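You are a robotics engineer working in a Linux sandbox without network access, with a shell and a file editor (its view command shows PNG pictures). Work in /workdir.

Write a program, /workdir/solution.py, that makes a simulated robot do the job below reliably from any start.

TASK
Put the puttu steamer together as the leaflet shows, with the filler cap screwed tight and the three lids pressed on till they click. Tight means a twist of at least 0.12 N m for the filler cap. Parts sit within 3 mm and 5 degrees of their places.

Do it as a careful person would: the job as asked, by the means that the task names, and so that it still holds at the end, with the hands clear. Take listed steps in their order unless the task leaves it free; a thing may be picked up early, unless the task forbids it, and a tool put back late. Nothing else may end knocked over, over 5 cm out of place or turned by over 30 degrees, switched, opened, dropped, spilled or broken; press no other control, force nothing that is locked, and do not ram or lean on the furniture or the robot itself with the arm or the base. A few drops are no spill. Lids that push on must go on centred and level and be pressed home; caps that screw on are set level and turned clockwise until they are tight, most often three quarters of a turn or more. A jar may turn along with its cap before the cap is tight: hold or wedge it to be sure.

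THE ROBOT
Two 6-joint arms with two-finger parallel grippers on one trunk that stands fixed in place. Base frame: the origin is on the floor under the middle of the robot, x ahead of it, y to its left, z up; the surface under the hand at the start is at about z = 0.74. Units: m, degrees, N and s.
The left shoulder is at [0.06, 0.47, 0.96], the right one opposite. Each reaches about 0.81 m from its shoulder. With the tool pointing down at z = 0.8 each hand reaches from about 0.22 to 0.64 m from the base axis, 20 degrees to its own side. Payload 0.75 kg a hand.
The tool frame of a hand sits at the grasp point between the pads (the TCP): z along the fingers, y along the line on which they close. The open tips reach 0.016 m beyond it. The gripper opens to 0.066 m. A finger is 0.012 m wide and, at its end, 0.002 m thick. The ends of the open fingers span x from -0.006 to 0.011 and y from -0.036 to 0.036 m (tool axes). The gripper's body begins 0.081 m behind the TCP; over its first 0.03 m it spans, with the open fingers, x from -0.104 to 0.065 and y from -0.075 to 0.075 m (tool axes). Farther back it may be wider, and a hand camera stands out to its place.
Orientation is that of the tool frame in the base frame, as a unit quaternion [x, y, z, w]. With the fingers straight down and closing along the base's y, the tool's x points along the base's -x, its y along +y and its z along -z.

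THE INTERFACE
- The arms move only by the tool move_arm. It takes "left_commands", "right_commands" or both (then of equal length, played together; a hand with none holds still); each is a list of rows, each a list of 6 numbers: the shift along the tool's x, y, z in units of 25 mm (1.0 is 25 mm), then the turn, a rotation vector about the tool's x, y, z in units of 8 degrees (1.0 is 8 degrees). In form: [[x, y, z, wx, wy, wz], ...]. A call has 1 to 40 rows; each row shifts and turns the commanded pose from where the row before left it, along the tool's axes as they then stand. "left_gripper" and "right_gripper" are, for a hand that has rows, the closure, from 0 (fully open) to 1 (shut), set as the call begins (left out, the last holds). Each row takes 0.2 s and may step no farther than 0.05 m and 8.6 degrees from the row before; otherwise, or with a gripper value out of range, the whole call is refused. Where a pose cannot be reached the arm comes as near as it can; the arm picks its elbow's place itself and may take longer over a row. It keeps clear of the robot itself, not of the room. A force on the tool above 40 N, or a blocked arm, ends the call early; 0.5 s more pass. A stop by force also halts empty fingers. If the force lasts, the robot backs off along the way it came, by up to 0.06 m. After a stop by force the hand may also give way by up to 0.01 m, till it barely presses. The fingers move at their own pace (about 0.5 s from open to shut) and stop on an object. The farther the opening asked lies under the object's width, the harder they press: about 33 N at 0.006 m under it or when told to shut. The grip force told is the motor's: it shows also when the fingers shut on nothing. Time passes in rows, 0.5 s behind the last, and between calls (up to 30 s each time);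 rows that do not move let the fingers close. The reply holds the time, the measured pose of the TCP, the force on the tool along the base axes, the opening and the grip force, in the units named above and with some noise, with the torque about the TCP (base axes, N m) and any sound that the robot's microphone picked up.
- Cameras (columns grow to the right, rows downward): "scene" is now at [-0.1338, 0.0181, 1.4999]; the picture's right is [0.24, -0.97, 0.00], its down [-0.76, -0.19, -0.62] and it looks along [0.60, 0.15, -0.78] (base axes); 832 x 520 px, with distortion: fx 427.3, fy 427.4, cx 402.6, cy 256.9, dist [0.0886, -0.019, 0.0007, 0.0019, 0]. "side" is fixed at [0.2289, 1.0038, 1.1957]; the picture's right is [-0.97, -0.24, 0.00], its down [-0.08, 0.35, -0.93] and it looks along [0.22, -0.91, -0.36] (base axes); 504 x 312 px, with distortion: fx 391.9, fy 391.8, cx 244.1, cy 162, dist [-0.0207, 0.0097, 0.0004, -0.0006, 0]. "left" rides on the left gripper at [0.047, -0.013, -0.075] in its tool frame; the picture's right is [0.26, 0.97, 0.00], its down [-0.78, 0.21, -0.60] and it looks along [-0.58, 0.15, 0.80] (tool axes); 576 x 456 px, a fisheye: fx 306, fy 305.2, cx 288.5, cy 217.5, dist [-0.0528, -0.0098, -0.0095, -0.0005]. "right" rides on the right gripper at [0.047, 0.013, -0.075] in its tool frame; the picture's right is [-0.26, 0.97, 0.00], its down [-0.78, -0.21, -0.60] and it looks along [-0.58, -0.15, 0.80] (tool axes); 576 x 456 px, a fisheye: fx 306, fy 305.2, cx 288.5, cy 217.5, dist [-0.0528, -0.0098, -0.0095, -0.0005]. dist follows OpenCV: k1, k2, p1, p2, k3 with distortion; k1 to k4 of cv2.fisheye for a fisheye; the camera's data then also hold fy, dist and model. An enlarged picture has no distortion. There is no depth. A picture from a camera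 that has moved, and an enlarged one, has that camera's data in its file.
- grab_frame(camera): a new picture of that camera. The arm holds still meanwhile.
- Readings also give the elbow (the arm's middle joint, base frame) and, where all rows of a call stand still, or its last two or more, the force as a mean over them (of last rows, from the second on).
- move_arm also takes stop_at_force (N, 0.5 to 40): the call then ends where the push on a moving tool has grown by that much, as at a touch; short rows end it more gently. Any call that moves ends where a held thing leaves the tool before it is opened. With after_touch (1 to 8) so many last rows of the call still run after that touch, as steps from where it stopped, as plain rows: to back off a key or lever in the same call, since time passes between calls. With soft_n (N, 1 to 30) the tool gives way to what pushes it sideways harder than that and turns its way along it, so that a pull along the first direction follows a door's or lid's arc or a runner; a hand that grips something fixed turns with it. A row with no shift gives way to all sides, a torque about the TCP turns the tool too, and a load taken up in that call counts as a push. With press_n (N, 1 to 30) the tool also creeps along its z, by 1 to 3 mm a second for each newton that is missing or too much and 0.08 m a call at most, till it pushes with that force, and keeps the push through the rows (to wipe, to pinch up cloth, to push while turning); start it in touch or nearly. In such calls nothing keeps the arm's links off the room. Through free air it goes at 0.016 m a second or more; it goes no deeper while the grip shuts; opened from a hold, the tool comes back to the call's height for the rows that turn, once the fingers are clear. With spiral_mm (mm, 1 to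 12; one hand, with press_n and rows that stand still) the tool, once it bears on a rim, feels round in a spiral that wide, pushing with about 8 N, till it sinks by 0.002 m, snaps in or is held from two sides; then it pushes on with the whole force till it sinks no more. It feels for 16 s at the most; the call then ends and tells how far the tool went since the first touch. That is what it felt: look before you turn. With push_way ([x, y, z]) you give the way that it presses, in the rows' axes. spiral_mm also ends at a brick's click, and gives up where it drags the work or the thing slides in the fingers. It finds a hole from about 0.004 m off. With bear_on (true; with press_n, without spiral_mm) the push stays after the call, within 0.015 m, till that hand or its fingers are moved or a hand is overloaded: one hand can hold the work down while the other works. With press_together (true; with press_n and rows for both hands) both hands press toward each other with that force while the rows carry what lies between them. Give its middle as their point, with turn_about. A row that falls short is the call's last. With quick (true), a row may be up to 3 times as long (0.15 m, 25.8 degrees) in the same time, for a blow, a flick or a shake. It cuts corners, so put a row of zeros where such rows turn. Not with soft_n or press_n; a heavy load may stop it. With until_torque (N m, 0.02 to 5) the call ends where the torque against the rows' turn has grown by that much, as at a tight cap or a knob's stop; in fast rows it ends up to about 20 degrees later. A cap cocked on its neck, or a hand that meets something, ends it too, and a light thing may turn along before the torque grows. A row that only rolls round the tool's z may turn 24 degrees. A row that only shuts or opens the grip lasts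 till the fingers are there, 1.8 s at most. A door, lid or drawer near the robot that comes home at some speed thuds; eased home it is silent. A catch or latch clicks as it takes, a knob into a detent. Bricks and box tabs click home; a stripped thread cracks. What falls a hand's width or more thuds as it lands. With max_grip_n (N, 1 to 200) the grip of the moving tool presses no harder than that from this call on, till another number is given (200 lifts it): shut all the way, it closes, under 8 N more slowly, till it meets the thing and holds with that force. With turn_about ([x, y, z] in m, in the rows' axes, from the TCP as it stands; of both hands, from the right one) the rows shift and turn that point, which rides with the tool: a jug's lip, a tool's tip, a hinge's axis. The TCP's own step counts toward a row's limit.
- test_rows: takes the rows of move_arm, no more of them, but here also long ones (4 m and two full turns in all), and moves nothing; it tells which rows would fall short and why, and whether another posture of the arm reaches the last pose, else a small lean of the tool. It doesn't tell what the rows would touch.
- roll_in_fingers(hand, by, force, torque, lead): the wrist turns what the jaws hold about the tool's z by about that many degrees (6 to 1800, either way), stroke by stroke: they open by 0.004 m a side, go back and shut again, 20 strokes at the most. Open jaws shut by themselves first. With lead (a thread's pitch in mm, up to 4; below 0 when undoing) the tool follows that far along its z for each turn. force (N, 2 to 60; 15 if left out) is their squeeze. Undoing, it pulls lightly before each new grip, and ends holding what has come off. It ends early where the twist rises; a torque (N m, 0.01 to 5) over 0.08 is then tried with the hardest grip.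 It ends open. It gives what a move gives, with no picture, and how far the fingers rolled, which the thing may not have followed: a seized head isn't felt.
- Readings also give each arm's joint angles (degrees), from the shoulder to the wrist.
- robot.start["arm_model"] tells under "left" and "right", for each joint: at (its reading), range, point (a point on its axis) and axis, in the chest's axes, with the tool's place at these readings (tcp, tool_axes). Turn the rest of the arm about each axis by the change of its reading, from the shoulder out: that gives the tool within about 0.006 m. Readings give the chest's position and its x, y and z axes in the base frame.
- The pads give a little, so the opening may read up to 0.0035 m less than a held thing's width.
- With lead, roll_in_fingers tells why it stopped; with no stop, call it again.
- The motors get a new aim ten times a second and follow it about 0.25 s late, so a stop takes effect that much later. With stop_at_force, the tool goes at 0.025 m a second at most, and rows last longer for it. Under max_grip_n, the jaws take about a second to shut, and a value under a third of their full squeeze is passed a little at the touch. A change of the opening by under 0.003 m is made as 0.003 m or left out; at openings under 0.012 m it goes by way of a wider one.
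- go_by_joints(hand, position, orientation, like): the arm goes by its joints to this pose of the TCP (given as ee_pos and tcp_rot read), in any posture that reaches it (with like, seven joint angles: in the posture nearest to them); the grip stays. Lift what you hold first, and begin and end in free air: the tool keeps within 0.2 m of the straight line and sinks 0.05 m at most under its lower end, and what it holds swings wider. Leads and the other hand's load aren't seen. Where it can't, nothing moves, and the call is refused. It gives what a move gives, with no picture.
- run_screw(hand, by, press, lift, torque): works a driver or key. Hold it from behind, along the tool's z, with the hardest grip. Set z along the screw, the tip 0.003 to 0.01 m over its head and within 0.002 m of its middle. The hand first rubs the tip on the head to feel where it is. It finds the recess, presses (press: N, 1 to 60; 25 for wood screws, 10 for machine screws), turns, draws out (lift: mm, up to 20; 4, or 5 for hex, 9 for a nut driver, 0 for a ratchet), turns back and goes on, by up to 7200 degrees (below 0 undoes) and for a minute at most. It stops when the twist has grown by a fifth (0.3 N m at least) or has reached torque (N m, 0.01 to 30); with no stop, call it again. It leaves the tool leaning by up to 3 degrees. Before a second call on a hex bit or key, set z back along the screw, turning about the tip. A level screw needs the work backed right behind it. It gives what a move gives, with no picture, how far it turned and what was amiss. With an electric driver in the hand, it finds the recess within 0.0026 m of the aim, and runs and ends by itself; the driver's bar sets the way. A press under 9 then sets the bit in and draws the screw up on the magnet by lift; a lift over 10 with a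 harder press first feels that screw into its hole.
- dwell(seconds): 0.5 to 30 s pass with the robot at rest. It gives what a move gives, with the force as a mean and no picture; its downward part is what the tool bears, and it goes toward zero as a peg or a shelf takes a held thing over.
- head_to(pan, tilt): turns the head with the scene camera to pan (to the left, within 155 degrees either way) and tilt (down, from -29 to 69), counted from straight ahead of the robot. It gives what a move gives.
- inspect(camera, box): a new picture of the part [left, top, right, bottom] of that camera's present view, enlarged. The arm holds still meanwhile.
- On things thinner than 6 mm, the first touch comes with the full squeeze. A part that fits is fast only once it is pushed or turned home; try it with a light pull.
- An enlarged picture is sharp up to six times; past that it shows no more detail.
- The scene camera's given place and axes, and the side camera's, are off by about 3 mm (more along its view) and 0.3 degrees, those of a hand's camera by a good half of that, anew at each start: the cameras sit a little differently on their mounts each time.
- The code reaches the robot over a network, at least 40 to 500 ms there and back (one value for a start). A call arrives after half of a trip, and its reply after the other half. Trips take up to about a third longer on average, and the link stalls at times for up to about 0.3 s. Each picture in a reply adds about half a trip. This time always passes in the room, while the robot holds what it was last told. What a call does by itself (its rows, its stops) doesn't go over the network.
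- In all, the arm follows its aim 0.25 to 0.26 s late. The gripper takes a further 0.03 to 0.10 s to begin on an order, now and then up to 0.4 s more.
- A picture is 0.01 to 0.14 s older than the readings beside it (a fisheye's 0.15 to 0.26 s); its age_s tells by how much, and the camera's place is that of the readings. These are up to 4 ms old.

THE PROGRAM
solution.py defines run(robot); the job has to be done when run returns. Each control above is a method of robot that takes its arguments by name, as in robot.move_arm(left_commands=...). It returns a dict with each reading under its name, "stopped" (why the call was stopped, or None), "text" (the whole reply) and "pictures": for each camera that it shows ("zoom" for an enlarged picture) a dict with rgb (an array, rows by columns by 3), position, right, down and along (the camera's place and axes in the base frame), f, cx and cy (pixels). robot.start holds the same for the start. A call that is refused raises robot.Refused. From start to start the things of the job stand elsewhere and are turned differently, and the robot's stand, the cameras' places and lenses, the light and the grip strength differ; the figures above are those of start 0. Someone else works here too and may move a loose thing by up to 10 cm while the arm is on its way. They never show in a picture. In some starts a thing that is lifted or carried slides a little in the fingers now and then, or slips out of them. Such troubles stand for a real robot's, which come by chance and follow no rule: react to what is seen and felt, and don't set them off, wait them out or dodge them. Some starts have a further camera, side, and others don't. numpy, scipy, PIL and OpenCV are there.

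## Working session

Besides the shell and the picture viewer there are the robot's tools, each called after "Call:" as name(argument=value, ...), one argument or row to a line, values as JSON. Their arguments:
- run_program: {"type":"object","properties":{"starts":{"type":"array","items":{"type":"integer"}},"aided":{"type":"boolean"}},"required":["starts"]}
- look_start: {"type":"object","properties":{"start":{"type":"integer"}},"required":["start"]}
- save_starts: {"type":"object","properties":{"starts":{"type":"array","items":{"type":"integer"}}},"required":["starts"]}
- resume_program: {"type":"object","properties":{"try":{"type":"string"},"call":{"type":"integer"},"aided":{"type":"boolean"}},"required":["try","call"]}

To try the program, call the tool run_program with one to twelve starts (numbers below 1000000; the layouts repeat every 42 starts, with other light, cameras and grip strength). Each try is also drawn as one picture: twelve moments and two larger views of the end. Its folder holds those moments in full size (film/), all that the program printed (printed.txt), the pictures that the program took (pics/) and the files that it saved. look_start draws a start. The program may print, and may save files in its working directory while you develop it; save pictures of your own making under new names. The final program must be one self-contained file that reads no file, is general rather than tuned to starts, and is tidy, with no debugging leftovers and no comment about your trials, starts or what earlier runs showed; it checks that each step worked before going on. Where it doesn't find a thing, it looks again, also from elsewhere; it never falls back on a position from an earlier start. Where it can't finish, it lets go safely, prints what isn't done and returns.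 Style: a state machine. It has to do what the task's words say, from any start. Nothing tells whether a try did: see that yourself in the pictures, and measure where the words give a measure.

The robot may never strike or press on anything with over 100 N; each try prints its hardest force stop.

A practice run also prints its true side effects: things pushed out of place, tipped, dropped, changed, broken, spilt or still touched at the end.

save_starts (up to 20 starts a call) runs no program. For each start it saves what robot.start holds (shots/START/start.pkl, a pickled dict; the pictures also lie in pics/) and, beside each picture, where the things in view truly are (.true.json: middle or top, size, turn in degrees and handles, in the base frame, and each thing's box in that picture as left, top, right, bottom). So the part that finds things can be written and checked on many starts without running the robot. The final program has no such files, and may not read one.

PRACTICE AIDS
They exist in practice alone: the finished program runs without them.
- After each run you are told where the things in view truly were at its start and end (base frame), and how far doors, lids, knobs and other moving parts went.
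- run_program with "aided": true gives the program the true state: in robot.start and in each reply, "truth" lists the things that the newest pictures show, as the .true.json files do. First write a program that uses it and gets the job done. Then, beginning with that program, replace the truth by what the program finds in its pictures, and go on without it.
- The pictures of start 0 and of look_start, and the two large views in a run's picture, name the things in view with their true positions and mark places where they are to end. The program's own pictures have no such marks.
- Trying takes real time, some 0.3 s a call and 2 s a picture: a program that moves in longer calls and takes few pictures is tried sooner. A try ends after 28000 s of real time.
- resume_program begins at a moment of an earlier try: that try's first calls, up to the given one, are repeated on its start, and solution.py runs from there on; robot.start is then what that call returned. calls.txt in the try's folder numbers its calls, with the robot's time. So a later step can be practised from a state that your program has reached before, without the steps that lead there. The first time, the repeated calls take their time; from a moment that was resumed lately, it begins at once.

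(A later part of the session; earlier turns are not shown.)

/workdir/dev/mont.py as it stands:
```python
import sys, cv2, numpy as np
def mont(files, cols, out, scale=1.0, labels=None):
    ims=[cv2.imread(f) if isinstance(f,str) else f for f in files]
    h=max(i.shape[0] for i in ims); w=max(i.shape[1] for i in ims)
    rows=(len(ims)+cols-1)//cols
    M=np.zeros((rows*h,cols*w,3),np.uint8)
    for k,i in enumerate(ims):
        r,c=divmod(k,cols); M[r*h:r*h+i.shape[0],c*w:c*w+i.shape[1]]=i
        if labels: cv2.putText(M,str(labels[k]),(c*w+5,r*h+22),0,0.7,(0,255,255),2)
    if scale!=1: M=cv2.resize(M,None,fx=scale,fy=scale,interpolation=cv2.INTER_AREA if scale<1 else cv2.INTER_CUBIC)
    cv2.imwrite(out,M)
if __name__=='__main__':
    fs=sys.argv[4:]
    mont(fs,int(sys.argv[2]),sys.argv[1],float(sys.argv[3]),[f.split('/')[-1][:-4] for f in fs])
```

View /workdir/tmp/m.png

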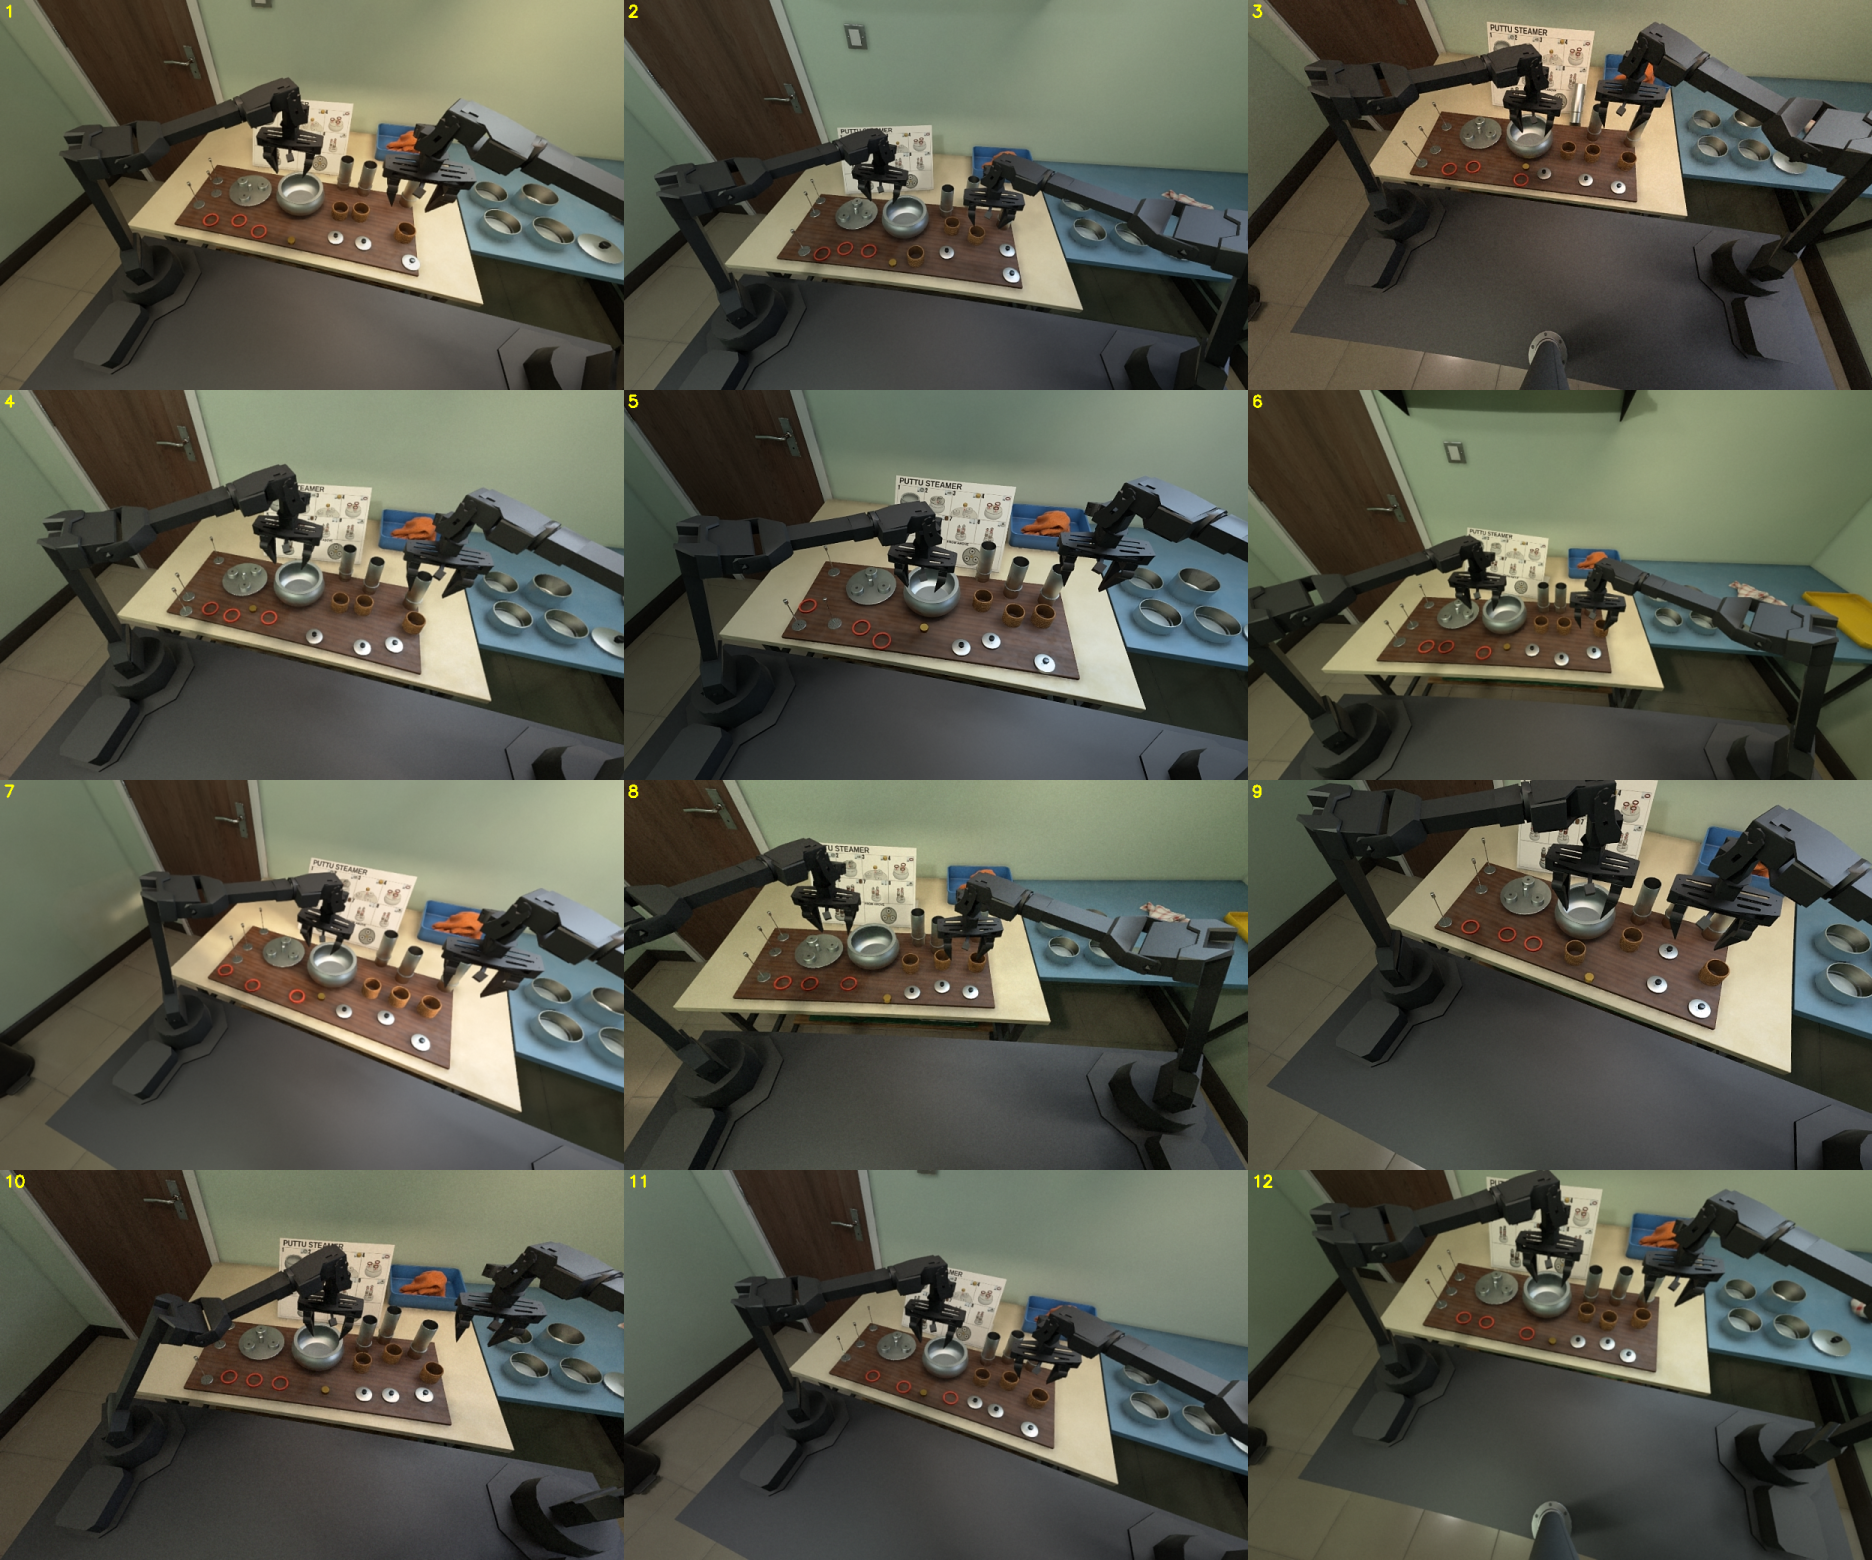

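```bash
cd /workdir; cat > solution.py <<'E'
import numpy as np, cv2, pickle
from scipy.spatial.transform import Rotation as Rot

def proj(pic, P):
    P=np.atleast_2d(P)-pic['position']
    c=np.stack([P@pic['right'],P@pic['down'],P@pic['along']],1)
    x,y=c[:,0]/c[:,2],c[:,1]/c[:,2]
    k1,k2,p1,p2,k3=pic.get('dist',[0]*5)
    r2=x*x+y*y; g=1+k1*r2+k2*r2*r2+k3*r2**3
    return np.stack([pic['f']*(x*g+2*p1*x*y+p2*(r2+2*x*x))+pic['cx'],pic.get('fy',pic['f'])*(y*g+p1*(r2+2*y*y)+2*p2*x*y)+pic['cy']],1)

def rows(p0,R0,p1,R1,step=0.03):
    rv=(R0.inv()*R1).as_rotvec()
    n=int(max(1,np.ceil(np.linalg.norm(p1-p0)/step),np.ceil(np.degrees(np.linalg.norm(rv))/7)))
    out=[];R=R0
    for i in range(n):
        d=R.inv().apply((p1-p0)/n)
        out.append(list(d/0.025)+list(np.degrees(rv/n)/8)); R=R*Rot.from_rotvec(rv/n)
    return out
def run(robot):
    s=robot.start
    print(s['truth'] if 'truth' in s else None)
    D=Rot.from_quat([0,1,0,0])
    for h,p in (('left',[0.30,0.60,1.10]),('right',[0.25,-0.45,1.10])):
        r=robot.move_arm(**{h+'_commands':rows(np.array(s[h+'_ee_pos']),Rot.from_quat(s[h+'_tcp_rot']),np.array(p),D)})
        print(r['text'], list(r['pictures']), list(r))
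    r=robot.grab_frame(camera='scene'); pic=r['pictures']['scene']
    print(r['text'])
    def zoom(P,w):
        u,v=proj(pic,np.array(P))[0]
        r=robot.inspect(camera='scene',box=[int(u-w),int(v-w*0.625),int(u+w),int(v+w*0.625)])
        z=r['pictures']['zoom']; print({a:(b if a!='rgb' else b.shape) for a,b in z.items()})
    for box in ([310,50,520,190],[310,120,520,250],[310,60,420,130],[400,80,510,150],[310,120,420,190],[390,130,500,200],[380,165,490,235]):
        robot.inspect(camera='scene',box=box)
    zoom([0.442,0.128,0.794],80); zoom([0.467,0.346,0.774],65);zoom([0.294,0.2,0.755],65);zoom([0.53,-0.08,0.827],75);zoom([0.35,-0.03,0.77],70);zoom([0.44,0.538,0.814],70)
E
```

```text
(no output)
```

Call:
run_program(
  starts=[0],
  aided=true,
)

```text
start 0: the program ran to its end; ended at 16 s after 16 calls; force stops 0; side effects: none; picture: runs/003_start0/film.png
truly, at the start (base frame, m): puttu pot middle [0.442, 0.128, 0.794], turned 90.0 degrees; nozzle plate middle [0.467, 0.346, 0.774], turned -75.0 degrees; sealing ring middle [0.294, 0.418, 0.755], turned 90.0 degrees; puttu tube middle [0.553, -0.045, 0.827], turned -80.0 degrees; coir sleeve middle [0.407, -0.032, 0.777], turned 90.0 degrees; stemmed sieve middle [0.538, 0.524, 0.814], turned -74.0 degrees; sealing ring middle [0.306, 0.328, 0.755], turned 175.0 degrees; puttu tube middle [0.517, -0.127, 0.827], turned 90.0 degrees; coir sleeve middle [0.426, -0.13, 0.777], turned -176.0 degrees; stemmed sieve middle [0.444, 0.538, 0.814], turned 5.0 degrees; sealing ring middle [0.294, 0.238, 0.755], turned 90.0 degrees; puttu tube middle [0.53, -0.276, 0.827], turned 45.0 degrees; coir sleeve middle [0.428, -0.265, 0.777], turned -129.0 degrees; stemmed sieve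 middle [0.301, 0.5, 0.814], turned 70.0 degrees; filler cap middle [0.286, 0.167, 0.759], turned 113.0 degrees; tube lid middle [0.287, 0.014, 0.765], turned 64.0 degrees
truly, at the end (base frame, m): puttu pot middle [0.442, 0.128, 0.794], turned 90.0 degrees; nozzle plate middle [0.467, 0.346, 0.774], turned -75.0 degrees; sealing ring middle [0.294, 0.418, 0.755], turned 90.0 degrees; puttu tube middle [0.553, -0.045, 0.827], turned -80.0 degrees; coir sleeve middle [0.407, -0.032, 0.777], turned 90.0 degrees; stemmed sieve middle [0.538, 0.524, 0.814], turned -74.0 degrees; sealing ring middle [0.306, 0.328, 0.755], turned 175.0 degrees; puttu tube middle [0.517, -0.127, 0.827], turned 90.0 degrees; coir sleeve middle [0.426, -0.13, 0.777], turned -176.0 degrees; stemmed sieve middle [0.444, 0.538, 0.814], turned 5.0 degrees; sealing ring middle [0.294, 0.238, 0.755], turned 90.0 degrees; puttu tube middle [0.53, -0.276, 0.827], turned 45.0 degrees; coir sleeve middle [0.428, -0.265, 0.777], turned -129.0 degrees; stemmed sieve middle [0.301, 0.5, 0.814], turned 70.0 degrees; filler cap middle [0.286, 0.167, 0.759], turned 113.0 degrees; tube lid middle [0.287, 0.014, 0.765], turned 64.0 degrees
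s: [0.2525, -0.4487, 1.0998]
right_tcp_rot: [0.0, 1.0, 0.004, 0.0]
right_contact_force: [4.3, 0.5, 2.5]
right_ft_torque: [-0.01, -0.2, 0.0]
right_finger_gap: 0.066
right_grasp_force: 0.0
right_joint angles: [5.8, -30.7, 0.0, 110.9, 0.5, 99.9, 5.8]
right_elbow: [-0.0418, -0.4799, 1.2479]
right joints allow a turn about the tool's z of: [170.0, -180.0]
chest position: [0.0001, 0.0001, 0.96]
chest axes: [[1.0, 0.0, 0.0], [0.0, 1.0, 0.0], [0.0, 0.0, 1.0]]
head pan, tilt: [13.9, 51.7] [] ['stopped', 'text', 't', 'left_ee_pos', 'left_tcp_rot', 'left_contact_force', 'left_ft_torque', 'left_finger_gap', 'left_grasp_force', 'left_joint angles', 'left_elbow', 'right_ee_pos', 'right_tcp_rot', 'right_contact_force', 'right_ft_torque', 'right_finger_gap', 'right_grasp_force', 'right_joint angles', 'right_elbow', "right joints allow a turn about the tool's z of", 'chest position', 'chest axes', 'head pan, tilt', 'truth', 'pictures']
taken
{'position': array([-0.1338,  0.0181,  1.4999]), 'right': array([ 0.2397, -0.9709,  0.    ]), 'down': array([-0.7616, -0.188 , -0.6202]), 'along': array([ 0.6022,  0.1487, -0.7844]), 'f': 2219.9, 'cx': 342.1, 'cy': 315.6, 'age_s': 0.031, 'rgb': (518, 832, 3)}
{'position': array([-0.1338,  0.0181,  1.4999]), 'right': array([ 0.2397, -0.9709,  0.    ]), 'down': array([-0.7616, -0.188 , -0.6202]), 'along': array([ 0.6022,  0.1487, -0.7844]), 'f': 2740.6, 'cx': 903.7, 'cy': 453.7, 'age_s': 0.05, 'rgb': (518, 832, 3)}
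{'position': array([-0.1338,  0.0181,  1.4999]), 'right': array([ 0.2397, -0.9709,  0.    ]), 'down': array([-0.7616, -0.188 , -0.6202]), 'along': array([ 0.6022,  0.1487, -0.7844]), 'f': 2743.0, 'cx': 649.6, 'cy': -57.6, 'age_s': 0.037, 'rgb': (518, 832, 3)}
{'position': array([-0.1338,  0.0181,  1.4999]), 'right': array([ 0.2397, -0.9709,  0.    ]), 'down': array([-0.7616, -0.188 , -0.6202]), 'along': array([ 0.6022,  0.1487, -0.7844]), 'f': 2391.0, 'cx': -241.2, 'cy': 445.1, 'age_s': 0.046, 'rgb': (518, 832, 3)}
{'position': array([-0.1338,  0.0181,  1.4999]), 'right': array([ 0.2397, -0.9709,  0.    ]), 'down': array([-0.7616, -0.188 , -0.6202]), 'along': array([ 0.6022,  0.1487, -0.7844]), 'f': 2527.3, 'cx': -59.8, 'cy': -12.3, 'age_s': 0.033, 'rgb': (518, 832, 3)}
{'position': array([-0.1338,  0.0181,  1.4999]), 'right': array([ 0.2397, -0.9709,  0.    ]), 'down': array([-0.7616, -0.188 , -0.6202]), 'along': array([ 0.6022,  0.1487, -0.7844]), 'f': 2536.5, 'cx': 1382.8, 'cy': 553.2, 'age_s': 0.053, 'rgb': (518, 832, 3)}
```

```bash
cd /workdir; ls runs/003_start0 runs/003_start0/*; cat runs/003_start0/calls.txt; cut -c1-400 runs/003_start0/printed.txt | head -40; cd runs/003_start0/pics; python3 /workdir/dev/mont.py /workdir/tmp/m.png 2 1 $(ls *zoom.png | head -6);  python3 /workdir/dev/mont.py /workdir/tmp/m2.png 2 1 $(ls *zoom.png | tail -6)
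```

```text
runs/003_start0/calls.txt
runs/003_start0/film.png
runs/003_start0/printed.txt
runs/003_start0/solution.py

runs/003_start0:
calls.txt
film
film.png
pics
printed.txt
solution.py

runs/003_start0/film:
00_0s.png
01_0s.png
02_7s.png
03_7s.png
04_7s.png
05_7s.png
06_7s.png
07_13s.png
08_13s.png
09_13s.png
10_16s.png
11_16s.png

runs/003_start0/pics:
000_left.json
000_left.png
000_right.json
000_right.png
000_scene.json
000_scene.png
000_side.json
000_side.png
004_scene.json
004_scene.png
005_zoom.json
005_zoom.png
006_zoom.json
006_zoom.png
007_zoom.json
007_zoom.png
008_zoom.json
008_zoom.png
009_zoom.json
009_zoom.png
010_zoom.json
010_zoom.png
011_zoom.json
011_zoom.png
012_zoom.json
012_zoom.png
013_zoom.json
013_zoom.png
015_zoom.json
015_zoom.png
016_zoom.json
016_zoom.png
017_zoom.json
017_zoom.png
018_zoom.json
018_zoom.png
1 4.2 s move_arm
2 6.9 s move_arm
3 7.3 s grab_frame
4 7.9 s inspect
5 8.5 s inspect
6 9.1 s inspect
7 9.7 s inspect
8 10.3 s inspect
9 10.9 s inspect
10 11.6 s inspect
11 12.2 s inspect
12 12.8 s inspect
13 13.4 s inspect
14 14.0 s inspect
15 14.6 s inspect
16 15.2 s inspect
[{'name': 'puttu pot', 'centre': [0.442, 0.128, 0.794], 'size': [0.188, 0.188, 0.085], 'yaw': 90.0, 'tilt': 0, 'foot_top_z': [0.752, 0.837]}, {'name': 'nozzle plate', 'centre': [0.467, 0.346, 0.774], 'size': [0.174, 0.174, 0.045], 'yaw': -75.0, 'tilt': 0, 'foot_top_z': [0.752, 0.797]}, {'name': 'sealing ring', 'centre': [0.294, 0.418, 0.755], 'size': [0.056, 0.056, 0.007], 'yaw': 90.0, 'tilt': 0, 
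t: 4.2
left_ee_pos: [0.2975, 0.5996, 1.0937]
left_tcp_rot: [-0.002, 1.0, -0.009, -0.003]
left_contact_force: [-3.8, -2.4, -4.2]
left_ft_torque: [0.13, -0.13, 0.03]
left_finger_gap: 0.066
left_grasp_force: 0.0
left_joint angles: [-29.1, -16.0, 0.0, 100.5, 0.7, 96.3, -29.0]
left_elbow: [0.0381, 0.4578, 1.265]
right_ee_pos: [0.2973, -0.1916, 1.1198]
right_tcp_rot: [-0.002, 1.0, -0.006, -0.003]
right_contact_force: [0.8, 0.3, -0.8]
right_ft_torque: [-0.02, 0.07, 0.02]
right_finger_gap: 0.066
right_grasp_force: 0.0
right_joint angles: [49.6, 3.0, 0.0, 74.9, -0.1, 102.9, 49.4]
right_elbow: [0.1091, -0.413, 1.256]
left joints allow a turn about the tool's z of: [140.0, -200.0]
chest position: [0.0001, 0.0001, 0.96]
chest axes: [[1.0, 0.0, 0.0], [0.0, 1.0, 0.0], [0.0, 0.0, 1.0]]
head pan, tilt: [13.9, 51.7] [] ['stopped', 'text', 't', 'left_ee_pos', 'left_tcp_rot', 'left_contact_force', 'left_ft_torque', 'left_finger_gap', 'left_grasp_force', 'left_joint angles', 'left_elbow', 'right_ee_pos', 'right_tcp_rot', 'right_contact_force', 'right_ft_torque', 'right_finger_gap', 'right_grasp_force', 'right_joint angles', 'right_elbow', "left joints allow a turn about the tool's z 
t: 6.9
left_ee_pos: [0.2981, 0.5997, 1.0944]
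left_tcp_rot: [-0.001, 1.0, -0.009, -0.003]
left_contact_force: [-3.3, -2.2, -3.9]
left_ft_torque: [0.16, -0.1, 0.02]
left_finger_gap: 0.066
left_grasp_force: 0.0
left_joint angles: [-29.2, -15.9, 0.0, 100.3, 0.7, 96.3, -29.0]
left_elbow: [0.0381, 0.4578, 1.265]
right_ee_pos: [0.2525, -0.4487, 1.0998]
right_tcp_rot: [0.0, 1.0, 0.004, 0.0]
right_contact_force: [4.3, 0.5, 2.5]
right_ft_torque: [-0.01, -0.2, 0.0]
right_finger_gap: 0.066
right_grasp_force: 0.0
right_joint angles: [5.8, -30.7, 0.0, 110.9, 0.5, 99.9, 5.8]
right_elbow: [-0.0418, -0.4799, 1.2479]
right joints allow a turn about the tool's z of: [170.0, -180.0]
```

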